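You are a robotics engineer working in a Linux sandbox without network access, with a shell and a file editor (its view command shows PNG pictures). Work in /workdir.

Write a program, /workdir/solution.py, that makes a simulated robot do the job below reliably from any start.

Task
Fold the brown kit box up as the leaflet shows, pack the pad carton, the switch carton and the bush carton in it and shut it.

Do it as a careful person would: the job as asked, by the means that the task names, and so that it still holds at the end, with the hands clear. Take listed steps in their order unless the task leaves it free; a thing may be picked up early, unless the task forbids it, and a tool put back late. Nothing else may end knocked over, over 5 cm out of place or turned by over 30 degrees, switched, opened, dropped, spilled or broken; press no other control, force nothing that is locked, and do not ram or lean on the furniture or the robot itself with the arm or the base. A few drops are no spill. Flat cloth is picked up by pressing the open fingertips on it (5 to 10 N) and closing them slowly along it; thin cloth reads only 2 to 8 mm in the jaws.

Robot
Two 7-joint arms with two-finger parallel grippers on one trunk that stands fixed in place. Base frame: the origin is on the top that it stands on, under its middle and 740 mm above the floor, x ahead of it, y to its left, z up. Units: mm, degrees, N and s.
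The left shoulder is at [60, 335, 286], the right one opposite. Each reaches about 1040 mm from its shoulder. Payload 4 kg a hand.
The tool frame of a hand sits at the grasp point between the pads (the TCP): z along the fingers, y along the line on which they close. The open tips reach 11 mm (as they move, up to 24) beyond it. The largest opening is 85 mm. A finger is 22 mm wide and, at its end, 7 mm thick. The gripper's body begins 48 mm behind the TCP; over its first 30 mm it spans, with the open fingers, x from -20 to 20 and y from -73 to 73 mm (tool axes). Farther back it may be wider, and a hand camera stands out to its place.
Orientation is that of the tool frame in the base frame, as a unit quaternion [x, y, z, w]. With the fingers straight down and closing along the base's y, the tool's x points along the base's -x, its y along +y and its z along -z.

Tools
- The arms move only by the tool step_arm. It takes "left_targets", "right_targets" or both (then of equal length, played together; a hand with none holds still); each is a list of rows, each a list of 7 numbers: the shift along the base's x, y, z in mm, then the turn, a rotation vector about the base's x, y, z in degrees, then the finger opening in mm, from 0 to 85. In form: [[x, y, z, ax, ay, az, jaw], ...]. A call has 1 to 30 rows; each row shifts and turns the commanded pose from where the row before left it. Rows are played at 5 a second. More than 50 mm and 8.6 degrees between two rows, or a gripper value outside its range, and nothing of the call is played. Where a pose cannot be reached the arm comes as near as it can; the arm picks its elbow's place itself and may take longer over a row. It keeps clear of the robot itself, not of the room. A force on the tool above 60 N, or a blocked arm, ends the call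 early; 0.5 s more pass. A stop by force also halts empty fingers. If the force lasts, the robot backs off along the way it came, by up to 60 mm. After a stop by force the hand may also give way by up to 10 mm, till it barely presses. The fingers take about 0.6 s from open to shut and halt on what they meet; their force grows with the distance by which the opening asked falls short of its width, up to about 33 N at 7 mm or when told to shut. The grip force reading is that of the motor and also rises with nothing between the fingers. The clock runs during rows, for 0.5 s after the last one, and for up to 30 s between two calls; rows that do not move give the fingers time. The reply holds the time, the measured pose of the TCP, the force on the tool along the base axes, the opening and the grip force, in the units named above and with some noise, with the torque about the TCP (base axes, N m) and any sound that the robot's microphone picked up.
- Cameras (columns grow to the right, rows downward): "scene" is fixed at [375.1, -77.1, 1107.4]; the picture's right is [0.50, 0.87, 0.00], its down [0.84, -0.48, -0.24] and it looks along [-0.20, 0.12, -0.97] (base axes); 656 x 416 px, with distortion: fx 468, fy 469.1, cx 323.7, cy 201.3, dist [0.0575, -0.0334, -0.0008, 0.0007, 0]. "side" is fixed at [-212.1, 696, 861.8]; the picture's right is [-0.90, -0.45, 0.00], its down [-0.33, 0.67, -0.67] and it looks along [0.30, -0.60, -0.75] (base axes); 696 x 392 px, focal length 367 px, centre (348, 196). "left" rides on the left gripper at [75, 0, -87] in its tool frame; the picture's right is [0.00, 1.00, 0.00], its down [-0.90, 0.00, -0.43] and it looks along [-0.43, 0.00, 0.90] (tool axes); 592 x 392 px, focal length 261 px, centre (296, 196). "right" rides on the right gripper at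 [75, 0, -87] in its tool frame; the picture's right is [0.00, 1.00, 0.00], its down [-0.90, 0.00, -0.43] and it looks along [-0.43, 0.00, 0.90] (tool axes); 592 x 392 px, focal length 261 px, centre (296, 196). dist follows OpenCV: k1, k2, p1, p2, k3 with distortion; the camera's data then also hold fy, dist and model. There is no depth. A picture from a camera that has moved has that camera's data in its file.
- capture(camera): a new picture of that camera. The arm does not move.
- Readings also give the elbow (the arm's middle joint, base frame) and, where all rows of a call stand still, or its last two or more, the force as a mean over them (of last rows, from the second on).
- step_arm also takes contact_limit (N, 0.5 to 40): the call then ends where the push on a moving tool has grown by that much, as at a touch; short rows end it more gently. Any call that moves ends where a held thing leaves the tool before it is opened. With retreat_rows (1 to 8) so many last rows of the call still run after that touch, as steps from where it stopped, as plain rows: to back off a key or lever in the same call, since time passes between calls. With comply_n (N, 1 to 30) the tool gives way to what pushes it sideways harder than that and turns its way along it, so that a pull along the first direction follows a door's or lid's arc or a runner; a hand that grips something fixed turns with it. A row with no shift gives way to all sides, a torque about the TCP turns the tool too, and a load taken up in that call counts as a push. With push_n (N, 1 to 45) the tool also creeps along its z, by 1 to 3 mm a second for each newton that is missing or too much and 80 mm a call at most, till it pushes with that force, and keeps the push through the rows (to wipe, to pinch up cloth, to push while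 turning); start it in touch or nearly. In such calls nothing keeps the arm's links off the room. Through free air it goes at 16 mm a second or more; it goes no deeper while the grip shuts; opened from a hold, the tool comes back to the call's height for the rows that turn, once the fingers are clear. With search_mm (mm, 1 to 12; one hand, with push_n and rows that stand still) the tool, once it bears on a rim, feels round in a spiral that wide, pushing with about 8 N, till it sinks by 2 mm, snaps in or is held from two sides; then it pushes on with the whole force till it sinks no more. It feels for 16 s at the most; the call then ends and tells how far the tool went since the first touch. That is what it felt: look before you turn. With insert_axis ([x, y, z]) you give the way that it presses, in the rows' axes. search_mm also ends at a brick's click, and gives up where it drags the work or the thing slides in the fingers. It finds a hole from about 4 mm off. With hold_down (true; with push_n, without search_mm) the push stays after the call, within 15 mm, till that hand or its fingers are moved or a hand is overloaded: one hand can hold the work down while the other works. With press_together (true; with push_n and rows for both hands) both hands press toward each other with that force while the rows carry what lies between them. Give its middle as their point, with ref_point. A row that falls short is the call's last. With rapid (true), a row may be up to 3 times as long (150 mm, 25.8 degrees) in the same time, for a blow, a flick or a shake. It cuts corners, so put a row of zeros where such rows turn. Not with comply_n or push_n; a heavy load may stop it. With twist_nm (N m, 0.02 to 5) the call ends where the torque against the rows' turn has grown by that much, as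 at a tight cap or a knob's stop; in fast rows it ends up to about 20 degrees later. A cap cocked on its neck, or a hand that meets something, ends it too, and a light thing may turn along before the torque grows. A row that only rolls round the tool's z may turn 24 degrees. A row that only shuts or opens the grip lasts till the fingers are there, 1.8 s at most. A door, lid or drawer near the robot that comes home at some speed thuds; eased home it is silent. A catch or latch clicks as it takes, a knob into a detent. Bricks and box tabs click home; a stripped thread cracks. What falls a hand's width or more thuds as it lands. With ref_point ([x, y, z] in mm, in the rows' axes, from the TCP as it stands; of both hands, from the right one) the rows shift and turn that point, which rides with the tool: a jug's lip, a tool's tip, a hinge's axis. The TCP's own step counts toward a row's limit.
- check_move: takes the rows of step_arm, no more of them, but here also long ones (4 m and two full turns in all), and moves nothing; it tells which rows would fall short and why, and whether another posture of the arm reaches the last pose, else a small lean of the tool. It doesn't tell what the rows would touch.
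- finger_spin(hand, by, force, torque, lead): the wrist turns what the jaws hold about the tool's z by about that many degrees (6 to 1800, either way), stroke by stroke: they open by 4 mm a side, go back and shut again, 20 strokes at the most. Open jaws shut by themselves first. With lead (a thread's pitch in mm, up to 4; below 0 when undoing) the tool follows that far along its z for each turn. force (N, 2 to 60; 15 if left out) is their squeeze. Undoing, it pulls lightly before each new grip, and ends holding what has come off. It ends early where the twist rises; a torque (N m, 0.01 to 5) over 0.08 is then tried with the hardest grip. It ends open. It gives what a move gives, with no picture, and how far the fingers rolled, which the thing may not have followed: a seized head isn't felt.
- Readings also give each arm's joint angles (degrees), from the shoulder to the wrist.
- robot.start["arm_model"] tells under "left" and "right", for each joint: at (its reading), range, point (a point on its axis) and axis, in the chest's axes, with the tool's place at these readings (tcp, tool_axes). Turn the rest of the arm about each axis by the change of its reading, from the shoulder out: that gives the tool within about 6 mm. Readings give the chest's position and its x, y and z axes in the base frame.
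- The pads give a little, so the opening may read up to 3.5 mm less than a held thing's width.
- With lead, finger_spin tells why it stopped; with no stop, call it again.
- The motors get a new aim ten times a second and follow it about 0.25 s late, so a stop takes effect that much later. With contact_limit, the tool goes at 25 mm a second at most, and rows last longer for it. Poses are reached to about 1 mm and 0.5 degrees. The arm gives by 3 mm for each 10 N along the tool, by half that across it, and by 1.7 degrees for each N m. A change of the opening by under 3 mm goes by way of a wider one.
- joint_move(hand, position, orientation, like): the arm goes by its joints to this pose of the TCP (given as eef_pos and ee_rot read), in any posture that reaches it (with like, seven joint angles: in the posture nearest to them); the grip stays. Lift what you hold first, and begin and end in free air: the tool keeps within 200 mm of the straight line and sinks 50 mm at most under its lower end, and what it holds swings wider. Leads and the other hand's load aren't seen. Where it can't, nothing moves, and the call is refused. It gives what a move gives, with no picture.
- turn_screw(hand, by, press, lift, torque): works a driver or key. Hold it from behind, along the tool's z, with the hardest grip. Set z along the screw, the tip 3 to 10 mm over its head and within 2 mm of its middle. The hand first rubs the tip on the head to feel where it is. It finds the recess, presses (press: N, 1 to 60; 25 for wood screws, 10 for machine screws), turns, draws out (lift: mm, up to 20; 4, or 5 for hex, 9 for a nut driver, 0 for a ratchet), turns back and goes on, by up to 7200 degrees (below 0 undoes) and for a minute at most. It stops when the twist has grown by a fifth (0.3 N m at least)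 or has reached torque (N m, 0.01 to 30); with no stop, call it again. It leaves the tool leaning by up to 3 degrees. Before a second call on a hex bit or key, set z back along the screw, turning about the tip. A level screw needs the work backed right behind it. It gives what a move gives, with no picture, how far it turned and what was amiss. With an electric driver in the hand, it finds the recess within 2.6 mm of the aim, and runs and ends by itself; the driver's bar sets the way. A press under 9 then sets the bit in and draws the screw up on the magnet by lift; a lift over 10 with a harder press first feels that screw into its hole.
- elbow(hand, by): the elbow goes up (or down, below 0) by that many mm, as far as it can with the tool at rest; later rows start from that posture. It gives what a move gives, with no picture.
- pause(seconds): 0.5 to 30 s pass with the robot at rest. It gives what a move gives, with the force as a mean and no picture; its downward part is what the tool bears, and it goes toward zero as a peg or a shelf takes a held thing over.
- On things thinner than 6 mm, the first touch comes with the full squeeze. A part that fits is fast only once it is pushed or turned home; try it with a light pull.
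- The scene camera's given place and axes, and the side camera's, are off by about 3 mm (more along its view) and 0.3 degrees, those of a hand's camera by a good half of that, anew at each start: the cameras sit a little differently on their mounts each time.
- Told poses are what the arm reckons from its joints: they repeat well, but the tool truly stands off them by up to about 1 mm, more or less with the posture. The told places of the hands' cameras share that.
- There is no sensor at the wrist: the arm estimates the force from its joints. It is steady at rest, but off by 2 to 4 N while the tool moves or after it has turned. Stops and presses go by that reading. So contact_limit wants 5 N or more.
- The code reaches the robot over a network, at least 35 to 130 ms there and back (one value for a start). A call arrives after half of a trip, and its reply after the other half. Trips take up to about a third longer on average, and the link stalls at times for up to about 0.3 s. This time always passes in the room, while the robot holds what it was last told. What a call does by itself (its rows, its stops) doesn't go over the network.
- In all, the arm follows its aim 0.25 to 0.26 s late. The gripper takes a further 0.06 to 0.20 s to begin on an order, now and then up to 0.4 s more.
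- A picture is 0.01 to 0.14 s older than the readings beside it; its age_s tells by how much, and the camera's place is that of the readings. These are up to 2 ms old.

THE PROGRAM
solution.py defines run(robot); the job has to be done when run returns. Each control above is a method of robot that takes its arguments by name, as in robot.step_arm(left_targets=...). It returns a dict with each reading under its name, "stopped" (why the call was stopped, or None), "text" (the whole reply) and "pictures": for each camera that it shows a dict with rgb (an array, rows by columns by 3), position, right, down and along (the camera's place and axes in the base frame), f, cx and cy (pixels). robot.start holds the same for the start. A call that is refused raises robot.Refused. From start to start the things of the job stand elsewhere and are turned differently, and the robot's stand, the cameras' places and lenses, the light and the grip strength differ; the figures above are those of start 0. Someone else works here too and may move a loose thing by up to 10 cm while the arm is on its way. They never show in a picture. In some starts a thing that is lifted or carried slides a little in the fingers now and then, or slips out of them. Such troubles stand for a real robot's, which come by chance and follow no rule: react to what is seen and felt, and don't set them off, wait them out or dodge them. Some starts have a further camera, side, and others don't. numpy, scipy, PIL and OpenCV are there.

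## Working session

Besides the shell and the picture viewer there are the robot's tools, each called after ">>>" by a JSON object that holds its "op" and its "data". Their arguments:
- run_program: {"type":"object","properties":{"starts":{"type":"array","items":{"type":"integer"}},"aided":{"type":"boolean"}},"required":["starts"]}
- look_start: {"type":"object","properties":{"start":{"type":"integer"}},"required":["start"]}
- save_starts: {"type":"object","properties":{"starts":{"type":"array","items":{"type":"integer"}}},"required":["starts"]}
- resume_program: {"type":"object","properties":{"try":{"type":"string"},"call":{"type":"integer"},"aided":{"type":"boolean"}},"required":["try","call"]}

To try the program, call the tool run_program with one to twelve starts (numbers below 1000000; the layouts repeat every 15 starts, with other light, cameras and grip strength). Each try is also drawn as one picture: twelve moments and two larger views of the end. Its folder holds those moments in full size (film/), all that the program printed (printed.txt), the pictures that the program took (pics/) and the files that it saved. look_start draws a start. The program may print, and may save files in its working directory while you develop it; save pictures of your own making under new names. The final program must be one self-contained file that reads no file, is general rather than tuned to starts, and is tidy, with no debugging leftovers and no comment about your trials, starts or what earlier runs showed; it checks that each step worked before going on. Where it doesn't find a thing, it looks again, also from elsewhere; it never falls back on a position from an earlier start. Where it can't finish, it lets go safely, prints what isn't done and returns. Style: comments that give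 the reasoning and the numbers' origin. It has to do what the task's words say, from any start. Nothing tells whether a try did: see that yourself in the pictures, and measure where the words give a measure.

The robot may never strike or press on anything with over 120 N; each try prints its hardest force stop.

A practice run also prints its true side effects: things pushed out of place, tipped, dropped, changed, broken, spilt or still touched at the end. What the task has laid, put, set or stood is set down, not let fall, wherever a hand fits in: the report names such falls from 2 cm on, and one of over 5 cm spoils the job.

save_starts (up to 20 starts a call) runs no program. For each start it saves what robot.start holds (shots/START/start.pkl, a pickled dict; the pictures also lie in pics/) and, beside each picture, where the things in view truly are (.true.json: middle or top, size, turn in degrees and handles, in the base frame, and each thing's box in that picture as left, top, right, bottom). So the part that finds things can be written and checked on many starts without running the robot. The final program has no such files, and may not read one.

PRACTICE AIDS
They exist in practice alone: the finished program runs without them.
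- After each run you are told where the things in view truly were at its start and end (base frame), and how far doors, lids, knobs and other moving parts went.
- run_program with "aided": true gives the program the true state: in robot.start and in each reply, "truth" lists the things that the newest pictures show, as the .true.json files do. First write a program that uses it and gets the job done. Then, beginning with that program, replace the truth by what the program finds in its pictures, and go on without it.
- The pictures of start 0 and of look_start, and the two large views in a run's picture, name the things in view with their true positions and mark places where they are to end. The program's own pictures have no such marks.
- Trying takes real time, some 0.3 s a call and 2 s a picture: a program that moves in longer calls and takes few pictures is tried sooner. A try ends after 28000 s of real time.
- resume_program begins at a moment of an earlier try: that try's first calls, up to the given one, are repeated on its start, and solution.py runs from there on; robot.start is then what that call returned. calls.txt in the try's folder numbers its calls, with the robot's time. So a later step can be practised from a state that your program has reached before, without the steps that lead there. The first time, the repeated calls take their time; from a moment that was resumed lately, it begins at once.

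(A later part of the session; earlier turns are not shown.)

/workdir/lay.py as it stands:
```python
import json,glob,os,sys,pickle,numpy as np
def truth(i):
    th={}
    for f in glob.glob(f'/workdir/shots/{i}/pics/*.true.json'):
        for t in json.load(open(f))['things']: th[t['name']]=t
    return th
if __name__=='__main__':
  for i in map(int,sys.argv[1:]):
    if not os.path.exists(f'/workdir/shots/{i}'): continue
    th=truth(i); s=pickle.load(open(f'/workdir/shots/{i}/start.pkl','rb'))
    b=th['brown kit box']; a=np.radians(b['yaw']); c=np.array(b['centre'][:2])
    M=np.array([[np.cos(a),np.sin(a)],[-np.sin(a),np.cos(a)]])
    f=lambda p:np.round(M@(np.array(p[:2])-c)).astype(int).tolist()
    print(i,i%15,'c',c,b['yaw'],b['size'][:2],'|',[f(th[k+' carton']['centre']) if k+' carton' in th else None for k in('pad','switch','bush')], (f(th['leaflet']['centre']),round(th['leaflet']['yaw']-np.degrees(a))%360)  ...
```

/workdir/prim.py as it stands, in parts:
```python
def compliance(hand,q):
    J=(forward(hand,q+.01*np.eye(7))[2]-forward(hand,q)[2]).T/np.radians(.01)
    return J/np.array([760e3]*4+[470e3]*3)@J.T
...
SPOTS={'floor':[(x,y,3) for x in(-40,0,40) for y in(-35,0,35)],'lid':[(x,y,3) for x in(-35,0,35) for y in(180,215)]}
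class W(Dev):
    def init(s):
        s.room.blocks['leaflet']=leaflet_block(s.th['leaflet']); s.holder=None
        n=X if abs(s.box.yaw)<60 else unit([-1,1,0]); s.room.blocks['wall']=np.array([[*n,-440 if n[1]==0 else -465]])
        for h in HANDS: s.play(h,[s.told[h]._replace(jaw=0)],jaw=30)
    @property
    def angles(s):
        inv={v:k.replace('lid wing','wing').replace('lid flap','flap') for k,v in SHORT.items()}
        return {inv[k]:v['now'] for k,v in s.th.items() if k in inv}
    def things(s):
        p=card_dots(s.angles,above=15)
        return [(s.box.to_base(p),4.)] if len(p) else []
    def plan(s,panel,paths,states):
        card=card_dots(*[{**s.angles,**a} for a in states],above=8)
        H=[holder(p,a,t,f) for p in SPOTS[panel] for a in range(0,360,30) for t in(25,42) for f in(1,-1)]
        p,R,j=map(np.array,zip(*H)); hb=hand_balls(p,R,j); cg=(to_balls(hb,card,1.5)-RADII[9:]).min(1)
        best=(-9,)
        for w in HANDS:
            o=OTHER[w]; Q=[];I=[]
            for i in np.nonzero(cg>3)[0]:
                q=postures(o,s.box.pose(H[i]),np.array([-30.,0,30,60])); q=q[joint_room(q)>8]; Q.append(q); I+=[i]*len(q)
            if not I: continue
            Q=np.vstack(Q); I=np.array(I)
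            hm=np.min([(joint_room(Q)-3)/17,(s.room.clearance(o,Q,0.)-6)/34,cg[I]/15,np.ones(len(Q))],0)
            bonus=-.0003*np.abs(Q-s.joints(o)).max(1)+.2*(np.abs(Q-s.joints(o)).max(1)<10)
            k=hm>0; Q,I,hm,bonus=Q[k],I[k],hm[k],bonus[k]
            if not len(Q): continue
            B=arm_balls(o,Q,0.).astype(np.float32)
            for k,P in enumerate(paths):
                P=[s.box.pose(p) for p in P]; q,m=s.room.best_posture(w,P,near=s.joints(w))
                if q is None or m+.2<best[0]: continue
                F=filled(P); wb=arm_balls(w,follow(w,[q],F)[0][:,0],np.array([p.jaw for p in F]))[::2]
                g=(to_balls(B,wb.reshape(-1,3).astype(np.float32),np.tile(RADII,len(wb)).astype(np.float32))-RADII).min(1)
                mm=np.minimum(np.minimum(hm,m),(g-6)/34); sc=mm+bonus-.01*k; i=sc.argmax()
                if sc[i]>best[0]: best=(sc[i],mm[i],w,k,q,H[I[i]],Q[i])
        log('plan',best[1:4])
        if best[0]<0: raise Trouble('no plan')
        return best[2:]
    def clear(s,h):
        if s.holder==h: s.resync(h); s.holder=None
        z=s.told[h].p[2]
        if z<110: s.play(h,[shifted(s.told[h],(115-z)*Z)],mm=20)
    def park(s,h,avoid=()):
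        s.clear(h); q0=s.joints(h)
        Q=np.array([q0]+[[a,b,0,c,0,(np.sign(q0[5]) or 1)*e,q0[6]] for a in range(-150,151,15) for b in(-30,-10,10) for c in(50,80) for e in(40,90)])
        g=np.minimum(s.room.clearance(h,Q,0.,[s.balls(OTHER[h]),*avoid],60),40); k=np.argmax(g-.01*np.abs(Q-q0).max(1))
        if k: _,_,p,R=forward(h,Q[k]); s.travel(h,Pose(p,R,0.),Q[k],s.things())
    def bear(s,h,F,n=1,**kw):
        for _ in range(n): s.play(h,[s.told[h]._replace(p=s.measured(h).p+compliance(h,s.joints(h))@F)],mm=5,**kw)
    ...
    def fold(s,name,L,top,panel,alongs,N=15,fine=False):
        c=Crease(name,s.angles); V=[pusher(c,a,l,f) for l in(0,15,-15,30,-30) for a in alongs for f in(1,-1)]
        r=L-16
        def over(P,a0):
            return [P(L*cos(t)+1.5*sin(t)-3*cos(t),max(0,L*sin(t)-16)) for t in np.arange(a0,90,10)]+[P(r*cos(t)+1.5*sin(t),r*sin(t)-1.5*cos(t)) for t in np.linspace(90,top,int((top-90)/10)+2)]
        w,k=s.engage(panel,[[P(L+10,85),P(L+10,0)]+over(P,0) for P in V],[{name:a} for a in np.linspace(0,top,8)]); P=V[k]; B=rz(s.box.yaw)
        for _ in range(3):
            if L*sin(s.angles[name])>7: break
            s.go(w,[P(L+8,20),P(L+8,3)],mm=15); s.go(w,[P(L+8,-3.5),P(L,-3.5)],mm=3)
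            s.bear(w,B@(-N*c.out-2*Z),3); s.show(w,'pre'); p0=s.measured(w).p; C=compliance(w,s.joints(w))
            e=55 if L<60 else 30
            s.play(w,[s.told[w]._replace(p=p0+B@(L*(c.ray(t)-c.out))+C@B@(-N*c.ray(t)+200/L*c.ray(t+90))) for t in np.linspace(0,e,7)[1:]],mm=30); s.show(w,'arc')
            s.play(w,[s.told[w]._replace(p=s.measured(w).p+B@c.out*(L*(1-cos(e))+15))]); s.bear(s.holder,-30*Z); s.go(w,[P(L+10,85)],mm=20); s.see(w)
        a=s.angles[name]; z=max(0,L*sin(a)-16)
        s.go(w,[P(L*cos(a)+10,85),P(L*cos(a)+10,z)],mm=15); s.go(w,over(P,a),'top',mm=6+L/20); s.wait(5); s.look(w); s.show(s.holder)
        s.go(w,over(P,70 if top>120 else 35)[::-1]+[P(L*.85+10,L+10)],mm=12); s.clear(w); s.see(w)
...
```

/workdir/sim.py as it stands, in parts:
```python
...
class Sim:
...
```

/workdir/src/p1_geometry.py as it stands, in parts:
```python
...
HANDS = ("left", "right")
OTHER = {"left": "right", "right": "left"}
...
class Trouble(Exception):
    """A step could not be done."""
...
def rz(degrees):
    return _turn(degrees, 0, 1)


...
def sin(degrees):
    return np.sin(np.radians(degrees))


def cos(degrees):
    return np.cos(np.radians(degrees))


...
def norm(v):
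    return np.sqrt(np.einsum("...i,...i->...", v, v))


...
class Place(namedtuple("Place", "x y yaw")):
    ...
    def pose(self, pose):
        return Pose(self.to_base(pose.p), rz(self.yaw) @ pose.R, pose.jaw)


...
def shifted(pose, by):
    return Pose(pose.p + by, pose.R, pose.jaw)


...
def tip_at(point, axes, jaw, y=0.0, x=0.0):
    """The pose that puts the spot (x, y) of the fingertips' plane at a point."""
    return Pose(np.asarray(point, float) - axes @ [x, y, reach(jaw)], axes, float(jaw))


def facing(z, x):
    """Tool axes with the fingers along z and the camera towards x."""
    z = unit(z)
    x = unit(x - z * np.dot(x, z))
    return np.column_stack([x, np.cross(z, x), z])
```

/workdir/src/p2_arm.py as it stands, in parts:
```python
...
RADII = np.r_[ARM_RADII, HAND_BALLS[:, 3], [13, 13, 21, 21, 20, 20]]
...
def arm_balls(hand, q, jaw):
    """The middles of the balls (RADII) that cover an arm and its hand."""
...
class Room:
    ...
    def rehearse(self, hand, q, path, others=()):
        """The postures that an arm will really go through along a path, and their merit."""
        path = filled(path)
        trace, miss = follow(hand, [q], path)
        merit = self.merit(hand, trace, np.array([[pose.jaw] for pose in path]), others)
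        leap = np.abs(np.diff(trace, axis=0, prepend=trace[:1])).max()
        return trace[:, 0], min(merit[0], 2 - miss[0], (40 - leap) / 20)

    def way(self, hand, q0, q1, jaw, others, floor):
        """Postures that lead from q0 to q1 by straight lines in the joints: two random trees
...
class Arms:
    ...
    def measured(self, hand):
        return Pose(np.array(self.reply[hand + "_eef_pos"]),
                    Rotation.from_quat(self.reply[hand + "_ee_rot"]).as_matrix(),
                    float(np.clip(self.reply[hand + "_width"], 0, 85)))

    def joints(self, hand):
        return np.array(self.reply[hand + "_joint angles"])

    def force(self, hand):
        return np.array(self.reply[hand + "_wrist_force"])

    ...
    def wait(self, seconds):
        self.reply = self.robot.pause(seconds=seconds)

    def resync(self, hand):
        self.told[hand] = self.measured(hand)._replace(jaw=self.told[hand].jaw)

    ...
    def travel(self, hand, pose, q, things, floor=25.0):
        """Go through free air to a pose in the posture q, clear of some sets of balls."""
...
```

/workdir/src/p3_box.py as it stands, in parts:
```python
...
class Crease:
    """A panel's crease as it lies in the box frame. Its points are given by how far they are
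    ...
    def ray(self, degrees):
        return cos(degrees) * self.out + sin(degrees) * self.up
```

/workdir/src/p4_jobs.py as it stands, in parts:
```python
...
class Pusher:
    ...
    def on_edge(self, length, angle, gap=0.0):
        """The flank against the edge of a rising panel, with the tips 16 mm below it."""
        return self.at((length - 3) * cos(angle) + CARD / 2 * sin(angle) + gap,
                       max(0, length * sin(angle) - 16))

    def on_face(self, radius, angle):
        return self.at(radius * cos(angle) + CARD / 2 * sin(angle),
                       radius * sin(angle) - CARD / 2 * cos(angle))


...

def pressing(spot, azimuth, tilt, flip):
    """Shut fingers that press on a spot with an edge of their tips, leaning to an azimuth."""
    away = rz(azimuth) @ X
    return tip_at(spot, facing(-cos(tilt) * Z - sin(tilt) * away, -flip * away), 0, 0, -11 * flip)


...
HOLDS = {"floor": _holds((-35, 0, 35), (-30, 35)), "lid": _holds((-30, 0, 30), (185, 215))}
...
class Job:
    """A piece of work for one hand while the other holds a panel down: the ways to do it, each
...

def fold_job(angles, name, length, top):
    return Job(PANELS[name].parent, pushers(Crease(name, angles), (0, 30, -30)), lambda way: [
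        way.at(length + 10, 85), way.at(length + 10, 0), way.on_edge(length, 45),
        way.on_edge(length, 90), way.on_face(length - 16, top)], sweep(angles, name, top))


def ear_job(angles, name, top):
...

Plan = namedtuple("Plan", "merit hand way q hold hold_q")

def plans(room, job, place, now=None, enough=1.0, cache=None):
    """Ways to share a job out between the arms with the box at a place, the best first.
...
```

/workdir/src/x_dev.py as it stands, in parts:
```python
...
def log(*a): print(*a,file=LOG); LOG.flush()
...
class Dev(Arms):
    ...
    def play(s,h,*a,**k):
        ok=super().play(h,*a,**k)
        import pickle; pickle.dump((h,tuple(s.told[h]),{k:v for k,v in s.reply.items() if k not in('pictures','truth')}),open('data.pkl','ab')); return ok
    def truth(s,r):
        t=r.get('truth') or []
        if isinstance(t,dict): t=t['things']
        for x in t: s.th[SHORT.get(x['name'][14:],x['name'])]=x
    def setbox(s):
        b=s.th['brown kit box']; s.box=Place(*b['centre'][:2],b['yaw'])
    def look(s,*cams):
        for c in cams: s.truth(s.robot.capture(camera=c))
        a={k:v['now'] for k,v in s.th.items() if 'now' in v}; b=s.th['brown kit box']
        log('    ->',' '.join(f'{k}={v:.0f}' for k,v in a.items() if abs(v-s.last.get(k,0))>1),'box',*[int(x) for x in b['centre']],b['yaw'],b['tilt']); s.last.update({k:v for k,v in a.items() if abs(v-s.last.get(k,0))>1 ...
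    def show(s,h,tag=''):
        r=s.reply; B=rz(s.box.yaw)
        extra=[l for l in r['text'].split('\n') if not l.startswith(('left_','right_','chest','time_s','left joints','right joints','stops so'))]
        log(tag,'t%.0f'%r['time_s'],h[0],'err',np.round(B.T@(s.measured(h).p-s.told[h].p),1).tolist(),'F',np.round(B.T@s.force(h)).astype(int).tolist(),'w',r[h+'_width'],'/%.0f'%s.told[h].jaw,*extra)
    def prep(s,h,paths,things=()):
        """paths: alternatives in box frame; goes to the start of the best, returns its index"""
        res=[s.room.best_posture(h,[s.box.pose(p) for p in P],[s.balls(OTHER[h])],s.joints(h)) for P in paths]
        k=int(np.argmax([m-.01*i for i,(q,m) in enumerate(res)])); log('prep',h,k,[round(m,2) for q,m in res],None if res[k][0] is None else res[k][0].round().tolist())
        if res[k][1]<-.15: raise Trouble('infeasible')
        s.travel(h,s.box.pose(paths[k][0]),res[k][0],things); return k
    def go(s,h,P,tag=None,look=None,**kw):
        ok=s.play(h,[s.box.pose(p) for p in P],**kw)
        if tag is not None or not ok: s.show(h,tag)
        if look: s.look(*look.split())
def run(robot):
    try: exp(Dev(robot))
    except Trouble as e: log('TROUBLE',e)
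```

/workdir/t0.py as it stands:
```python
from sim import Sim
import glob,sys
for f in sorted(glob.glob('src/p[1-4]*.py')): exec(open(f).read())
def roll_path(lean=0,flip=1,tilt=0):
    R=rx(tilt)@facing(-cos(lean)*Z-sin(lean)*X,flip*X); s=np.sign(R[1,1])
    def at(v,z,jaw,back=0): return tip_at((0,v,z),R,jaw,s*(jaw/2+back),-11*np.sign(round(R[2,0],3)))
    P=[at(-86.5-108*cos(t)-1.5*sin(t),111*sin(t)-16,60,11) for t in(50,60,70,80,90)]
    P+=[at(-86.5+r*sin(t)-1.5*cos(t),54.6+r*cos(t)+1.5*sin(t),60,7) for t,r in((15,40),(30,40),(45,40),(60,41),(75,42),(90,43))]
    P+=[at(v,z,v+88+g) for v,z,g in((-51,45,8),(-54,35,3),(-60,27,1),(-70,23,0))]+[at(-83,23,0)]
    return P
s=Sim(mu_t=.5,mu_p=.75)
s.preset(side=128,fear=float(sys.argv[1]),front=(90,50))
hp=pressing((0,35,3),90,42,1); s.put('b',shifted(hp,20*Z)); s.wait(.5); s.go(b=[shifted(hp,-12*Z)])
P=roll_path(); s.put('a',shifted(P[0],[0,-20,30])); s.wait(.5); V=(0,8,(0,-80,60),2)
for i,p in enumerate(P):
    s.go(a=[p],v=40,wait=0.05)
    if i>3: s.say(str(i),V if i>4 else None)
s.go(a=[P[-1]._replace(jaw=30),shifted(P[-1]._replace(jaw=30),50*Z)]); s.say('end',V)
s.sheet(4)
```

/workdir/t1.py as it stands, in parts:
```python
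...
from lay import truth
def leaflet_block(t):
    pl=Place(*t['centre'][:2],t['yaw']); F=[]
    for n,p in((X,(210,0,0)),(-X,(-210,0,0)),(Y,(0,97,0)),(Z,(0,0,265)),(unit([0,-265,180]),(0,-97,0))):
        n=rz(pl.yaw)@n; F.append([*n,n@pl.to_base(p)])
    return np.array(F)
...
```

```bash
cd /workdir && python3 - <<'E'
s=open('t0.py').read()
s=s.replace("-16,60,11)","-16,0,11)").replace("1.5*sin(t),60,7)","1.5*sin(t),0,7)").replace("(90,43))]","(90,43),(100,43))]+[at(-51,48,45)]")
open('t0.py','w').write(s)
E
python3 t0.py 153 | cut -c1-260 | sed 's/table-[a-z]*:[0-9]* //g; s/b.pad-floor:[0-9]* //g; s/| box[^|]*|//; s/b w2 curl-0//'
```

```text
4 front=87 sideR=76 fearR=91 sideL=76 fearL=91  a w2 curl-0  Fmax34 
5 front=93 top=5 inner=4 fearR=101 fearL=101  a w2 curl3  Fmax34 front-sideR:1 alf-inner:3 
6 top=12 inner=7 fearR=103 fearL=103  a w2 curl6  Fmax34 front-sideR:9 front-fearR:2 front-sideL:8 front-fearL:2 alf-inner:4 
7 top=25  a w2 curl4  Fmax34 front-sideR:9 front-sideL:9 alf-inner:5 
8 top=39 fearR=107 fearL=107  a w2 curl4  Fmax33 front-sideR:9 front-sideL:9 top-fearR:1 top-fearL:1 alf-inner:5 
9 top=54 fearR=115 fearL=115  a w2 curl7  Fmax32 front-sideR:11 front-sideL:11 inner-fearR:2 inner-fearL:2 arpad-inner:8 
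10 top=66 inner=9 sideR=79 fearR=123 sideL=79 fearL=123  a w2 curl6  Fmax32 front-sideR:23 front-sideL:23 inner-fearR:10 inner-fearL:10 arpad-inner:18 alpad-inner:2
11 top=69 inner=11 sideR=81 fearR=126 sideL=81 fearL=126  a w2 curl6  Fmax32 front-sideR:24 front-sideL:24 inner-fearR:17 inner-fearL:17 arpad-inner:25 alpad-inner:
12 front=85 top=64 inner=7 sideR=79 fearR=103 sideL=79 fearL=102  a w55 curl28  Fmax33 inner-fearR:3 inner-fearL:3 alf-inner:4 
13 front=84 top=66 inner=8  a w57 curl27  Fmax32 arpad-top:2 inner-fearR:1 inner-fearL:1 alf-inner:3 
14 front=88 top=70 sideR=82 fearR=109 sideL=82 fearL=109  a w53 curl29  Fmax43 inner-fearR:1 inner-fearL:1 alf-inner:5 
15 top=77 sideR=86 sideL=86  a w49 curl31  Fmax39 arpad-top:3 inner-fearR:4 inner-fearL:4 alf-inner:9 
16 front=87 top=85 sideR=90 fearR=103 sideL=90 fearL=103  a w44 curl34  Fmax44 arpad-top:4 inner-fearR:2 inner-fearL:2 alf-inner:8 
17 front=85 top=90 inner=9 fearR=93 fearL=93  a w32 curl41  Fmax43 arpad-top:2 inner-fearR:2 inner-fearL:2 alf-inner:10 
end front=83 top=63 inner=4 sideR=77 fearR=98 sideL=77 fearL=98  a w28 curl1  Fmax33 
```

```bash
cd /workdir && cat > f <<'E'
#!/bin/bash
cut -c1-330 | sed 's/table-[a-zA-Z]*:[0-9]* //g; s/b.pad-floor:[0-9]* //g; s/| box \[0, [01], 1, 0, 0, 0\] |//; s/b w2 curl-0//'
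E
chmod +x f; sed -i 's/side=128/side=147/' t0.py; python3 t0.py 142 | ./f
```

```text
4 front=87 top=3 sideR=87 fearR=89 sideL=87 fearL=89  a w2 curl-0  Fmax33 alf-inner:2 
5 front=90 top=7 inner=6  a w2 curl6  Fmax34 front-fearR:2 front-fearL:2 alf-inner:4 
6 top=18 inner=7  a w2 curl5  Fmax34 front-fearR:2 front-fearL:2 alf-inner:5 
7 top=32  a w2 curl5  Fmax33 front-fearR:3 front-fearL:2 alf-inner:4 
8 top=45  a w2 curl5  Fmax32 front-fearR:3 front-fearL:2 alpad-inner:5 
9 top=61 fearR=93 fearL=94  a w2 curl6  Fmax32 arpad-inner:2 alpad-inner:3 
10 top=78 sideR=89 fearR=95 sideL=89 fearL=95  a w2 curl5  Fmax32 front-fearR:2 front-fearL:2 top-fearR:2 top-fearL:2 arpad-inner:3 alpad-inner:3 
11 top=85 inner=14  a w2 curl-0  Fmax32 front-fearR:1 front-fearL:1 top-fearR:4 top-fearL:4 inner-fearR:4 inner-fearL:5 arpad-inner:9 
12 front=84 top=88 inner=13 fearR=89 fearL=89  a w44 curl11  Fmax32 arpad-top:5 alpad-inner:4 
13 front=82 top=81 inner=11 sideR=88 sideL=88  a w51 curl20  Fmax31 arpad-top:2 alpad-inner:3 
14 front=86 top=73 inner=10  a w53 curl29  Fmax31 arpad-top:2 alf-inner:2 
15 front=88 top=79 sideR=89 sideL=89  a w49 curl31  Fmax32 arpad-top:3 alf-inner:5 
16 top=85 inner=12  a w44 curl34  Fmax43 alf-inner:6 
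17 top=89 fearR=91 fearL=91  a w33 curl41  Fmax32 top-fearR:5 top-fearL:5 arpad-top:7 alf-inner:13 
end front=80 top=64 inner=7 sideR=88 fearR=89 sideL=87 fearL=89  a w28 curl-0  Fmax33 alpad-inner:3 
```

```bash
cd /workdir && sed -i 's/mu_p=.75/mu_p=.75,rigid=True/' t0.py; python3 t0.py 142 | ./f | tail -9
```

```text
10 top=79 sideR=89 fearR=95 sideL=89 fearL=95  a w2 curl0  Fmax32 front-fearR:1 front-fearL:1 top-fearR:1 top-fearL:1 alpad-inner:6 
11 top=85 inner=14  a w2 curl-0  Fmax31 front-fearR:1 front-fearL:1 top-fearR:4 top-fearL:4 inner-fearR:4 inner-fearL:4 arpad-inner:9 
12 front=53 top=82 inner=33 fearR=88 fearL=88  a w41 curl0  Fmax37 inner-fearR:6 inner-fearL:5 arpad-inner:18 
13 front=46 top=85  a w44 curl0  Fmax31 inner-fearR:5 inner-fearL:5 arpad-inner:19 
14 front=45 top=89 inner=28  a w39 curl0  Fmax42 inner-fearR:13 inner-fearL:14 arpad-inner:42 
15 top=93 inner=24  a w32 curl0  Fmax61 inner-fearR:20 inner-fearL:20 arpad-inner:61 
16 top=96 inner=22  a w25 curl-0  Fmax70 inner-fearR:22 inner-fearL:23 arpad-inner:70 alpad-inner:21 
17 front=39 inner=24  a w25 curl-0  Fmax69 inner-fearR:22 inner-fearL:22 arpad-inner:58 alpad-inner:22 
end front=55 top=58 inner=19 sideR=87 fearR=86 sideL=87 fearL=86  a w29 curl-0  Fmax64 
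```

```bash
cd /workdir && python3 - <<'E'
s=open('t0.py').read()
s=s.replace("-16,0,11)","-16,50,11)").replace("1.5*sin(t),0,7)","1.5*sin(t),50,7)").replace("(90,43),(100,43))]+[at(-51,48,45)]","(90,43))]")
open('t0.py','w').write(s)
E
python3 t0.py 142 | ./f | tail -9
```

```text
8 top=48 fearL=92  a w48 curl0  Fmax33 front-fearR:3 front-fearL:3 alpad-inner:5 
9 top=64 fearR=94 fearL=94  a w48 curl0  Fmax32 front-fearR:3 front-fearL:2 top-fearR:2 top-fearL:2 alpad-inner:5 
10 top=79 sideR=89 fearR=95 sideL=89 fearL=95  a w49 curl0  Fmax32 front-fearR:2 front-fearL:2 top-fearR:2 top-fearL:2 alpad-inner:5 
11 top=85 inner=20  a w44 curl0  Fmax32 front-fearR:1 front-fearL:1 top-fearR:5 top-fearL:4 inner-fearR:4 inner-fearL:3 alpad-inner:8 
12 top=90 inner=35 fearR=90 fearL=90  a w37 curl0  Fmax58 top-fearR:25 top-fearL:25 alpad-inner:8 
13 inner=53  a w29 curl0  Fmax37 top-fearR:15 top-fearL:15 alpad-inner:6 
14 top=88 inner=73  a w20 curl-0  Fmax32 arpad-front:7 top-fearR:9 top-fearL:9 alpad-inner:7 
15 top=90 inner=91  a w10 curl-0  Fmax31 front-fearR:1 front-fearL:1 arpad-front:33 top-fearR:12 top-fearL:12 inner-fearR:10 inner-fearL:10 alpad-inner:34 LATCH
end   a w29 curl-0  Fmax31 top-fearR:8 top-fearL:8 LATCH
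```

```bash
cd /workdir
python3 - <<'E'
s=open('src/p4_jobs.py').read()
s=s.replace('def pressing(','''class Roller:
    """Open fingers for the front wall: the inner one rolls the inner wall over the ears with its
    back and then presses it down, while the outer one comes down behind the front wall."""

    def __init__(self, lean, flip):
        self.axes = facing(-cos(lean) * Z - sin(lean) * X, flip * X)

    def at(self, y, z, jaw, behind=0.0):
        """The inner pad's tip, or a spot so far behind its face, at (y, z)."""
        return tip_at((0, y, z), self.axes, jaw, np.sign(self.axes[1, 1]) * (jaw / 2 + behind),
                      -11 * np.sign(round(self.axes[2, 0], 3)))

    def rise(self, angle):
        return self.at(-86.5 - 108 * cos(angle) - 1.5 * sin(angle), 111 * sin(angle) - 16, 50, 11)

    def roll(self, angle):
        radius = 40 + angle / 30  # growing, so that friction holds the wall against the ears
        return self.at(-86.5 + radius * sin(angle) - 1.5 * cos(angle),
                       54.6 + radius * cos(angle) + 1.5 * sin(angle), 50, 7)

    def tuck(self):
        return [self.at(y, z, y + 88 + gap) for y, z, gap in
                ((-51, 45, 6), (-54, 35, 2), (-60, 27, 0), (-70, 23, 0), (-77, 23, 0))]


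def pressing(''')
s=s.replace('Plan = named','''def roll_job(angles):
    ways = [Roller(lean, flip) for lean in (0, 15, -15, 28, -28) for flip in (1, -1)]
    states = [{**angles, "front wall": a, "wall top": b, "inner wall": 0}
              for a, b in ((50, 0), (90, 0), (90, 45), (90, 90))]
    return Job("floor", ways, lambda way: [shifted(way.rise(35), 70 * Z), way.rise(35), way.rise(90),
                                           way.roll(90), way.tuck()[2]], states)


Plan = named''')
open('src/p4_jobs.py','w').write(s)
s=open('src/x_dev.py').read()
a=s.index("    def prep("); b=s.index("    def go(")
s=s[:a]+s[b:s.index("def run(")]
open('src/x_dev.py','w').write(s)
s=open('prim.py').read()
s=s[s.index("def leaflet_block"):s.index("PARK=")]+s[s.index("class W("):s.index("    def plan(")]+s[s.index("    def clear("):s.index("    def bear(")]+'''    def press(s,h,contact,F):
        s.play(h,[shifted(contact,3*Z)],mm=20,rest=1); bias=s.force(h); give=compliance(h,s.joints(h))@(-F*Z); give*=min(1,27/norm(give))
        s.play(h,[shifted(contact,give-Z)],mm=7,rest=1); s.holder=h; s.give=give; s.show(h,'hold')
    def engage(s,job):
        P=plans(s.room,job,s.box,{h:s.joints(h) for h in HANDS})
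        if not P: raise Trouble('no plan')
        p=P[0]; w=p.hand; o=OTHER[w]; log('plan',round(p.merit,2),w,p.way,p.hold,p.q.round().tolist(),p.hold_q.round().tolist()); s.clear(w)
        above,contact=map(s.box.pose,HOLDS[job.hold][p.hold])
        if s.holder!=o or s.held!=(job.hold,p.hold) or np.abs(p.hold_q-s.joints(o)).max()>25:
            s.clear(o); tr,_=s.room.rehearse(o,p.hold_q,[above,contact])
            s.park(w,[(arm_balls(o,x,0.),RADII) for x in(tr[0],tr[-1])]); s.travel(o,above,p.hold_q,s.things()); s.press(o,contact,32); s.held=(job.hold,p.hold)
        s.travel(w,s.box.pose(job.paths[p.way][0]),p.q,s.things()); s.see(w); return w,job.ways[p.way]
    def see(s,*c): s.look(*c); s.setbox()
    def fold(s,name,L,top,N=14,wait=4.5):
        w,P=s.engage(fold_job(s.angles,name,L,top)); c=P.crease; B=rz(s.box.yaw); o=OTHER[w]
        for _ in range(3):
            if L*sin(s.angles[name])>6: break
            s.go(w,[P.at(L+7,4)],mm=25); bias=s.force(w); s.go(w,[P.at(L+7,-3.5),P.at(L-2,-3.5)],mm=5); C=compliance(w,s.joints(w))
            for _ in range(3):
                s.play(w,[s.told[w]._replace(p=s.measured(w).p+C@B@(-N*c.out-2*Z)-B@c.out)],rest=1); s.show(w,'pre')
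                if (s.force(w)-bias)@B@c.out>.8*N: break
            p0=s.measured(w).p; e=50 if L<60 else 42 if L<150 else 36
            s.play(w,[s.told[w]._replace(p=p0+B@(L*(c.ray(t)-c.out)-c.out)+C@B@(-N*c.ray(t)+200/L*c.ray(t+90))) for t in np.linspace(0,e,7)[1:]],mm=30); s.show(w,'arc')
            s.play(w,[s.told[w]._replace(p=s.measured(w).p+B@c.out*(L*(1-cos(e))+12))],mm=15); s.see(w)
        a=s.angles[name]
        over=lambda a0:[P.on_edge(L,t) for t in np.arange(a0,90,10)]+[P.on_face(L-16,t) for t in np.linspace(90,top,int((top-90)/10)+2)]
        s.go(w,[P.on_edge(L,a,12)],mm=15); s.go(w,over(a),'top',mm=8+L/8)
        if wait: s.wait(wait); s.look(w); s.show(o)
        b=.625*top-12
        s.go(w,[P.on_face(L-16,t) for t in np.arange(top-15,90,-15)]+[P.on_edge(L,t,5) for t in np.linspace(90,min(b,90),4)],mm=20); s.play(w,[shifted(s.told[w],B@c.out*5+25*Z)],mm=20); s.clear(w); s.see(w)
    def ear(s,name,top=150):
        w,P=s.engage(ear_job(s.angles,name,top))
        s.go(w,[P.at(0,10)],mm=20); s.go(w,[P.at(t) for t in np.linspace(0,top,10)],'top',mm=20); s.wait(4.5); s.go(w,[P.at(t) for t in(120,100,75)],mm=20); s.clear(w); s.see(w)
    def roll(s):
        w,P=s.engage(roll_job(s.angles))
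        s.go(w,[P.rise(t) for t in(35,50,60,70,80,90)],'rise',w,mm=20)
        s.go(w,[P.roll(t) for t in(15,30,45,60)],'roll',w); s.go(w,[P.roll(75),P.roll(90)],'roll',w)
        for p in P.tuck(): s.go(w,[p],'tuck',w,mm=5,jaw=4)
        s.go(w,[P.at(-83,23,0)],'shut',w,rest=3); s.go(w,[P.at(-68,23,30),P.at(-68,90,30)],'up',w+' scene side',mm=15); s.play(w,[s.told[w]._replace(jaw=0)],jaw=30)
def run(robot):
    try: d=W(robot); exp(d)
    except Trouble as e: log('TROUBLE',e)
'''
open('prim.py','w').write(s)
E
cat > e.py <<'E'
def exp(d):
    d.init()
    for n in('left side','right side'): d.fold(n,53.2,152)
    d.ear('right front ear'); d.ear('left front ear'); d.fold('front wall',111,90,wait=0); d.roll()
E
sed -i 's/s.angles\[name\]/s.angles.get(name,0)/' prim.py; ./build src/x_dev.py prim.py e.py
```

```text
(no output)
```

>>> {"op": "run_program", "data": {"starts": [19], "aided": true}}

```text
start 19: the program ran to its end; ended at 211 s after 133 calls; force stops 1, the hardest at 60 N; side effects: kit box is still touched; picture: runs/018_start19/film.png
truly, at the start (base frame, mm): brown kit box middle [264.0, 379.0, 2.0], turned 112.0 degrees; pad carton middle [474.0, 504.0, 10.0], turned 115.0 degrees; brown kit box inside top [263.0, 378.0, 3.0], turned 112.0 degrees; switch carton middle [526.0, 617.0, 13.0], turned 127.0 degrees; bush carton middle [427.0, 650.0, 10.0], turned -18.0 degrees; leaflet middle [483.0, 125.0, 133.0], turned -148.0 degrees; brown kit box inner wall middle [424.0, 445.0, 2.0], turned to -0.0 degrees (shut 90.0, open 0.0); brown kit box wall top middle [397.0, 434.0, 2.0], turned to -0.0 degrees (shut 90.0, open 0.0); brown kit box front wall middle [369.0, 422.0, 2.0], turned to -0.0 degrees (shut 90.0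, open 0.0); brown kit box right front ear middle [322.0, 536.0, 2.0], turned to -0.0 degrees (shut 90.0, open 0.0); brown kit box left front ear middle [415.0, 308.0, 2.0], turned to -0.0 degrees (shut 90.0, open 0.0); brown kit box left side middle [311.0, 265.0, 2.0], turned to 0.0 degrees (shut 90.0, open 0.0); brown kit box right side middle [218.0, 493.0, 2.0], turned to 0.0 degrees (shut 90.0, open 0.0); brown kit box left back ear middle [207.0, 223.0, 2.0], turned to 0.0 degrees (shut 90.0, open 0.0); brown kit box left lid wing middle [100.0, 189.0, 2.0], turned to 0.0 degrees (shut 90.0, open 0.0); brown kit box back wall middle [160.0, 336.0, 2.0], turned to -0.0 degrees (shut 90.0, open 0.0)
truly, at the end (base frame, mm): brown kit box middle [242.0, 371.0, 2.0], turned 111.0 degrees; pad carton middle [443.0, 485.0, 10.0], turned 107.0 degrees; brown kit box inside top [241.0, 370.0, 3.0], turned 111.0 degrees; switch carton middle [526.0, 617.0, 13.0], turned 127.0 degrees; bush carton middle [427.0, 650.0, 10.0], turned -18.0 degrees; brown kit box left side middle [279.0, 276.0, 28.0], turned to 78.4 degrees (shut 90.0, open 0.0); brown kit box left front ear middle [350.0, 334.0, 33.0], turned to 81.7 degrees (shut 90.0, open 0.0); brown kit box right front ear middle [296.0, 471.0, 34.0], turned to 83.8 degrees (shut 90.0, open 0.0); brown kit box back wall middle [137.0, 330.0, 2.0], turned to 0.0 degrees (shut 90.0, open 0.0); brown kit box front wall middle [348.0, 411.0, 2.0], turned to -0.0 degrees (shut 90.0, open 0.0); brown kit box left back ear middle [176.0, 231.0, 27.0], turned to -8.5 degrees (shut 90.0, open 0.0); brown kit box wall top middle [376.0, 422.0, 2.0], turned to 0.0 degrees (shut 90.0, open 0.0); brown kit box right side middle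 [205.0, 466.0, 28.0], turned to 77.3 degrees (shut 90.0, open 0.0); brown kit box inner wall middle [403.0, 433.0, 2.0], turned to -0.0 degrees (shut 90.0, open 0.0); brown kit box right back ear middle [99.0, 430.0, 26.0], turned to -8.5 degrees (shut 90.0, open 0.0); brown kit box lid middle [36.0, 291.0, 2.0], turned to -0.0 degrees (shut 90.0, open 0.0)
truly, parts that move: brown kit box inner wall turns from 90 (shut) to 0 (open) degrees: -0 at the start, -0 to -0 on the way, -0 at the end; brown kit box wall top turns from 90 (shut) to 0 (open) degrees: -0 at the start, -0 to -0 on the way, 0 at the end; brown kit box front wall turns from 90 (shut) to 0 (open) degrees: -0 at the start, -0 to -0 on the way, -0 at the end; brown kit box right front ear turns from 90 (shut) to 0 (open) degrees: -0 at the start, -23 to 145.6 on the way, 83.8 at the end; brown kit box left front ear turns from 90 (shut) to 0 (open) degrees: -0 at the start, -23.4 to 141.9 on the way, 81.7 at the end; brown kit box left side turns from 90 (shut) to 0 (open) degrees: 0 at the start, 0 to 144.8 on the way, 78.4 at the end; brown kit box right side turns from 90 (shut) to 0 (open) degrees: 0 at the start, 0 to 144.6 on the way, 77.3 at the end; brown kit box left back ear turns from 90 (shut) to 0 (open) degrees: 0 at the start, -23.4 to 0 on the way, -8.5 at the end
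```

```bash
cd /workdir; ./lg
```

```text
plan 1.0 right 2 146 [87.0, 55.0, 43.0, 66.0, 148.0, -73.0, 65.0] [-65.0, 34.0, -0.0, 130.0, 143.0, -54.0, -15.0]
hold t22 l err [-1.0, -0.1, 11.3] F [-2, -4, 30] w 0.0 /0
    ->  box 264 379 2 112.0 0
pre t37 r err [-10.1, -2.5, -0.5] F [-16, 1, 6] w 0.0 /0
arc t39 r err [-8.6, -1.1, 2.5] F [-15, 4, 9] w 0.0 /0
    -> sideL=20 box 263 381 2 112.0 0
top t46 r err [-3.2, -0.8, 5.9] F [-12, 3, 14] w 0.0 /0
    -> fearL=-23 sideL=145 bearL=-23 box 263 381 2 112.0 0
 t51 l err [0.5, -0.0, 11.4] F [1, -2, 31] w 0.0 /0
    -> fearL=-9 sideL=84 bearL=-9 box 263 381 2 112.0 0
plan 1.0 left 9 52 [3.0, 36.0, 65.0, 125.0, 154.0, -52.0, -34.0] [96.0, 53.0, 45.0, 81.0, 119.0, -44.0, 51.0]
hold t78 r err [6.5, -4.2, 26.2] F [-2, 4, 33] w 0.0 /0
    ->  box 263 381 2 112.0 0
pre t93 l err [7.1, -1.6, 1.6] F [13, -1, 0] w 0.0 /0
arc t94 l err [6.0, -2.4, 2.9] F [12, -3, 6] w 0.0 /0
    -> sideR=21 box 265 379 1 111.0 0
top t101 l err [2.3, -0.6, 4.8] F [6, 1, 12] w 0.0 /0
    -> fearR=-23 sideR=145 bearR=-23 box 265 380 1 111.0 0
 t106 r err [5.1, -4.9, 26.3] F [-4, 4, 34] w 0.0 /0
    -> fearR=-9 sideR=83 bearR=-9 box 265 380 1 111.0 0
plan 0.99 left 6 52 [-1.0, 45.0, 52.0, 101.0, 155.0, -71.0, -48.0] [96.0, 53.0, 45.0, 81.0, 119.0, -44.0, 50.0]
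    ->  box 265 380 1 111.0 0
top t117 l err [-0.3, -0.2, 0.4] F [0, -2, 0] w 0.0 /0
    -> fearR=84 sideR=77 box 265 380 1 111.0 0
plan 1.0 left 7 52 [-31.0, 48.0, -49.0, 96.0, 24.0, 70.0, -46.0] [96.0, 53.0, 45.0, 81.0, 119.0, -44.0, 50.0]
    ->  box 265 380 1 111.0 0
top t142 l err [0.6, 0.0, 0.5] F [-1, -2, 0] w 0.0 /0
    -> fearL=82 sideL=78 box 265 380 1 111.0 0
plan 1.0 left 0 52 [-54.0, 41.0, -56.0, 109.0, 47.0, 50.0, -47.0] [96.0, 53.0, 45.0, 81.0, 119.0, -44.0, 50.0]
    ->  box 265 380 1 111.0 0
pre t156 l err [-1.3, -3.0, 3.9] F [-3, -4, 7] w 0.0 /0
pre t157 l err [0.4, -2.3, 3.0] F [-1, -4, 4] w 0.0 /0
pre t158 l err [-0.6, -2.3, 2.8] F [-2, -6, 4] w 0.0 /0
arc t160 l err [0.4, -0.2, 0.6] F [0, -3, -2] w 0.0 /0
    ->  box 265 380 1 111.0 0
None t163 l err [0.0, 0.0, 0.0] F [-3, 0, 1] w 0.0 /0 stopped in row 4 (left hand): the force on the tool passed its limit at 60 N (the readings are from after the stop); the commanded pose is now the measured one
pre t166 l err [0.1, -3.0, 3.7] F [-1, -5, 6] w 0.0 /0
pre t167 l err [0.5, -2.1, 2.5] F [-1, -4, 5] w 0.0 /0
pre t168 l err [-0.1, -1.0, 2.4] F [-3, -2, 4] w 0.0 /0
arc t170 l err [0.6, -0.1, -0.1] F [-1, -1, -1] w 0.0 /0
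    ->  box 259 378 2 111.0 0
pre t176 l err [0.2, -2.3, 3.4] F [-2, -5, 8] w 0.0 /0
arc t177 l err [0.4, 0.5, -0.3] F [1, -1, -2] w 0.0 /0
    ->  box 254 375 2 111.0 0
top t183 l err [0.5, 0.5, -0.7] F [0, -2, -2] w 0.0 /0
    ->  box 242 371 2 111.0 0
plan 0.93 left 6 52 [-73.0, 42.0, -55.0, 108.0, 8.0, 47.0, -90.0] [100.0, 52.0, 46.0, 84.0, 118.0, -42.0, 50.0]
    ->  box 242 371 2 111.0 0
rise t194 l err [0.0, -0.1, 0.1] F [0, 0, -1] w 50.0 /50
    ->  box 242 371 2 111.0 0
roll t196 l err [0.3, 0.2, -0.1] F [-1, -1, 0] w 50.0 /50
    ->  box 242 371 2 111.0 0
roll t198 l err [0.5, -0.2, -0.4] F [0, -1, -1] w 50.0 /50
    ->  box 242 371 2 111.0 0
tuck t199 l err [-0.1, -0.4, -0.4] F [0, -2, -1] w 42.8 /43
    ->  box 242 371 2 111.0 0
tuck t200 l err [-0.2, -0.2, -0.1] F [0, -2, 0] w 35.5 /36
    ->  box 242 371 2 111.0 0
tuck t202 l err [-0.3, -0.7, 0.2] F [0, -2, 0] w 28.5 /28
    ->  box 242 371 2 111.0 0
tuck t203 l err [-0.3, -0.2, 0.3] F [-1, -1, 0] w 18.5 /18
    ->  box 242 371 2 111.0 0
tuck t204 l err [-0.2, -0.4, 0.3] F [0, 0, -1] w 11.2 /11
    ->  box 242 371 2 111.0 0
shut t206 l err [0.0, 0.1, 0.5] F [0, -1, -1] w 0.0 /0
    ->  box 242 371 2 111.0 0
up t209 l err [0.5, 0.2, 0.4] F [0, -1, -1] w 30.0 /30
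    ->  box 242 371 2 111.0 0
```

```bash
cd /workdir && sed -n 64,76p runs/018_start19/calls.txt | tr '\n' ';'; python3 - <<'E'
from lay import truth
L={i%15:{k:truth(i)['leaflet'][k] for k in('centre','yaw')} for i in(1,3,19,5,6,7,11,14)}
s=open('prim.py').read()
s='LEAF=%r\n'%L+s
s=s.replace("def init(s):","def init(s,lay=None):\n        if lay:\n            s.th['leaflet']=LEAF[lay%15]\n            for h in HANDS:\n                if s.told[h].p[2]<100: s.play(h,[shifted(s.told[h],110*Z)],mm=25); s.resync(h)\n            s.look('scene','side'); s.setbox()")
s=s.replace("s.engage(fold_job(s.angles,name,L,top))","s.engage(fold_job(s.angles,name,L,top,alongs))").replace("N=14,wait=4.5","N=14,wait=4.5,alongs=(0,30,-30)")
open('prim.py','w').write(s)
s=open('src/p4_jobs.py').read()
s=s.replace("def fold_job(angles, name, length, top):","def fold_job(angles, name, length, top, alongs=(0, 30, -30)):").replace("Crease(name, angles), (0, 30, -30))","Crease(name, angles), alongs)")
open('src/p4_jobs.py','w').write(s)
E
cat > e.py <<'E'
def exp(d):
    d.init(19)
    d.fold('front wall',111,90,wait=0,alongs=(45,)); d.roll()
E
./build src/x_dev.py prim.py e.py
```

```text
64 123.2 s step_arm;65 124.6 s step_arm;66 124.7 s capture;67 127.7 s joint_move;68 130.6 s joint_move;69 133.5 s joint_move;70 135.8 s joint_move;71 137.9 s joint_move;72 138.1 s capture;73 139.5 s step_arm;74 142.1 s step_arm;75 147.2 s pause;76 148.4 s step_arm;
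```

>>> {"op": "resume_program", "data": {"try": "018_start19", "call": 77, "aided": true}}

```text
start 19: the program ran to its end; ended at 241 s after 62 calls; force stops 0; side effects: kit box is still touched; kit box inner is still touched; picture: runs/019_start19/film.png
truly, at the start (base frame, mm): brown kit box middle [264.0, 379.0, 2.0], turned 112.0 degrees; pad carton middle [474.0, 504.0, 10.0], turned 115.0 degrees; brown kit box inside top [263.0, 378.0, 3.0], turned 112.0 degrees; switch carton middle [526.0, 617.0, 13.0], turned 127.0 degrees; bush carton middle [427.0, 650.0, 10.0], turned -18.0 degrees; leaflet middle [483.0, 125.0, 133.0], turned -148.0 degrees; brown kit box inner wall middle [424.0, 445.0, 2.0], turned to -0.0 degrees (shut 90.0, open 0.0); brown kit box wall top middle [397.0, 434.0, 2.0], turned to -0.0 degrees (shut 90.0, open 0.0); brown kit box front wall middle [369.0, 422.0, 2.0], turned to -0.0 degrees (shut 90.0, open 0.0); brown kit box right front ear middle [322.0, 536.0, 2.0], turned to -0.0 degrees (shut 90.0, open 0.0); brown kit box left front ear middle [415.0, 308.0, 2.0], turned to -0.0 degrees (shut 90.0, open 0.0); brown kit box left side middle [311.0, 265.0, 2.0], turned to 0.0 degrees (shut 90.0, open 0.0); brown kit box right side middle [218.0, 493.0, 2.0], turned to 0.0 degrees (shut 90.0, open 0.0); brown kit box left back ear middle [207.0, 223.0, 2.0], turned to 0.0 degrees (shut 90.0, open 0.0); brown kit box left lid wing middle [100.0, 189.0, 2.0], turned to 0.0 degrees (shut 90.0, open 0.0); brown kit box back wall middle [160.0, 336.0, 2.0], turned to -0.0 degrees (shut 90.0, open 0.0)
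truly, at the end (base frame, mm): brown kit box middle [255.0, 374.0, 2.0], turned 111.0 degrees; pad carton middle [474.0, 504.0, 10.0], turned 115.0 degrees; brown kit box inside top [253.0, 374.0, 3.0], turned 111.0 degrees; switch carton middle [526.0, 617.0, 13.0], turned 127.0 degrees; bush carton middle [427.0, 650.0, 10.0], turned -18.0 degrees; brown kit box inner wall middle [344.0, 409.0, 75.0], turned to 28.4 degrees (shut 90.0, open 0.0); brown kit box wall top middle [359.0, 415.0, 51.0], turned to 38.5 degrees (shut 90.0, open 0.0); brown kit box left side middle [290.0, 282.0, 28.0], turned to 83.5 degrees (shut 90.0, open 0.0); brown kit box front wall middle [348.0, 410.0, 25.0], turned to 60.7 degrees (shut 90.0, open 0.0); brown kit box back wall middle [149.0, 334.0, 2.0], turned to 0.0 degrees (shut 90.0, open 0.0); brown kit box left back ear middle [187.0, 237.0, 27.0], turned to -8.5 degrees (shut 90.0, open 0.0); brown kit box left front ear middle [360.0, 340.0, 31.0], turned to 84.3 degrees (shut 90.0, open 0.0); brown kit box right front ear middle [310.0, 471.0, 31.0], turned to 84.3 degrees (shut 90.0, open 0.0); brown kit box right side middle [219.0, 467.0, 28.0], turned to 83.4 degrees (shut 90.0, open 0.0); brown kit box right back ear middle [113.0, 431.0, 27.0], turned to -8.5 degrees (shut 90.0, open 0.0); brown kit box lid middle [48.0, 295.0, 2.0], turned to -0.0 degrees (shut 90.0, open 0.0)
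truly, parts that move: brown kit box inner wall turns from 90 (shut) to 0 (open) degrees: -0 at the start, -0 to 50.6 on the way, 28.4 at the end; brown kit box wall top turns from 90 (shut) to 0 (open) degrees: -0 at the start, -0 to 55.8 on the way, 38.5 at the end; brown kit box front wall turns from 90 (shut) to 0 (open) degrees: -0 at the start, -0.1 to 92.2 on the way, 60.7 at the end; brown kit box right front ear turns from 90 (shut) to 0 (open) degrees: -0 at the start, -23 to 145.6 on the way, 84.3 at the end; brown kit box left front ear turns from 90 (shut) to 0 (open) degrees: -0 at the start, -23.4 to 141.9 on the way, 84.3 at the end; brown kit box left side turns from 90 (shut) to 0 (open) degrees: 0 at the start, 0 to 144.8 on the way, 83.5 at the end; brown kit box right side turns from 90 (shut) to 0 (open) degrees: 0 at the start, 0 to 144.6 on the way, 83.4 at the end; brown kit box left back ear turns from 90 (shut) to 0 (open) degrees: 0 at the start, -23.4 to 0 on the way, -8.5 at the end
```

```bash
cd /workdir; ./lg
```

```text
    -> sideL=78 fearL=82 bearL=-9 sideR=77 bearR=-8 fearR=84 box 264 376 2 111.0 0
plan 1.0 left 0 52 [-47.0, 42.0, -56.0, 109.0, 47.0, 51.0, -53.0] [97.0, 53.0, 45.0, 82.0, 119.0, -44.0, 50.0]
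hold t164 r err [6.3, -4.1, 26.3] F [-2, 4, 30] w 0.0 /0
    ->  box 264 376 1 111.0 0
pre t173 l err [-0.0, -9.7, 3.1] F [-2, -18, -2] w 0.0 /0
arc t175 l err [0.0, -1.7, 0.8] F [-3, -5, 0] w 0.0 /0
    -> top=12 inner=1 box 263 376 1 111.0 0
pre t180 l err [0.4, -9.5, 4.5] F [-2, -17, 1] w 0.0 /0
arc t182 l err [1.2, 0.3, 0.5] F [-2, -3, -3] w 0.0 /0
    -> front=6 top=13 inner=2 box 263 376 1 111.0 0
top t189 l err [0.7, -0.2, 0.6] F [-2, -3, -1] w 0.0 /0
    -> front=34 top=15 inner=4 box 263 376 1 111.0 0
plan 1.0 left 6 52 [-70.0, 44.0, -53.0, 104.0, 8.0, 48.0, -91.0] [97.0, 53.0, 45.0, 82.0, 119.0, -44.0, 50.0]
    ->  box 264 376 1 111.0 0
rise t207 l err [-0.6, 0.4, 0.4] F [0, -3, -2] w 49.5 /50
    -> fearL=86 front=77 top=22 inner=7 fearR=86 box 264 376 1 111.0 0
roll t209 l err [-0.4, 0.3, 1.8] F [-2, -1, 5] w 50.5 /50
    -> fearL=98 front=92 top=33 inner=16 fearR=98 box 264 376 1 111.0 0
roll t211 l err [-0.8, 1.6, 2.1] F [-1, 0, 7] w 52.8 /50
    -> fearL=100 top=38 sideR=79 inner=25 fearR=100 box 264 376 1 111.0 0
tuck t213 l err [-1.1, 1.6, 2.3] F [-3, 0, 8] w 47.2 /43
    -> sideL=80 top=43 sideR=80 inner=27 box 264 376 1 111.0 0
tuck t214 l err [-1.4, 0.3, 4.8] F [-4, -1, 16] w 41.2 /36
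    -> top=45 inner=32 box 264 376 1 111.0 0
tuck t215 l err [-1.1, -2.4, 7.5] F [-2, -2, 25] w 34.0 /28
    -> sideL=81 top=41 sideR=81 inner=49 box 264 376 1 111.0 0
tuck t216 l err [-1.7, 0.8, 9.8] F [-4, 2, 29] w 34.5 /18
    -> fearL=98 front=90 top=42 inner=50 fearR=98 box 264 376 1 111.0 0
tuck t218 l err [-1.6, 1.6, 9.3] F [-3, 2, 26] w 34.5 /11
    -> fearL=94 front=87 top=47 inner=49 fearR=94 box 264 376 1 111.0 0
shut t224 l err [-1.5, 0.1, 9.1] F [-4, 0, 26] w 34.5 /0
    -> sideL=83 fearL=91 front=84 top=54 sideR=83 inner=45 fearR=91 box 264 376 1 111.0 0
up t239 l err [-0.0, 0.7, -0.2] F [0, -1, 0] w 29.5 /30
    -> fearL=86 front=68 top=40 inner=29 fearR=86 box 255 374 2 111.0 0
```

```bash
cd /workdir && cat sh; ls runs/019_start19/pics | grep png | tr '\n' ' '; ./sh left 4:14 3 1
```

```text
#!/usr/bin/env python3
import sys,glob
from vis import *
# usage: sh pattern slice cols scale [run-from-end]
d=sorted(glob.glob('/workdir/runs/*'))[-int(sys.argv[5]) if len(sys.argv)>5 else -1]
fs=[f for f in sorted(glob.glob(d+'/pics/*'+sys.argv[1]+'*.png')) if '000_' not in f]
fs=[fs[i] for i in eval('np.r_[np.arange(len(fs))['+sys.argv[2]+']]')];k=float(sys.argv[4]);ims=[]
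for f in fs:
    im=cv2.resize(cv2.imread(f),None,fx=k,fy=k,interpolation=cv2.INTER_CUBIC if k>1 else cv2.INTER_AREA);cv2.putText(im,f.split('/')[-1][:-4],(3,14),0,.5,(255,0,255),1);ims.append(im)
sheet(ims,int(sys.argv[3]),'/workdir/tmp/a.jpg')
103_scene.png 104_side.png 115_left.png 122_left.png 129_left.png 135_left.png 142_left.png 144_left.png 146_left.png 148_left.png 150_left.png 153_left.png 155_left.png 157_left.png 159_left.png 161_left.png 166_left.png 167_scene.png 168_side.png 
```

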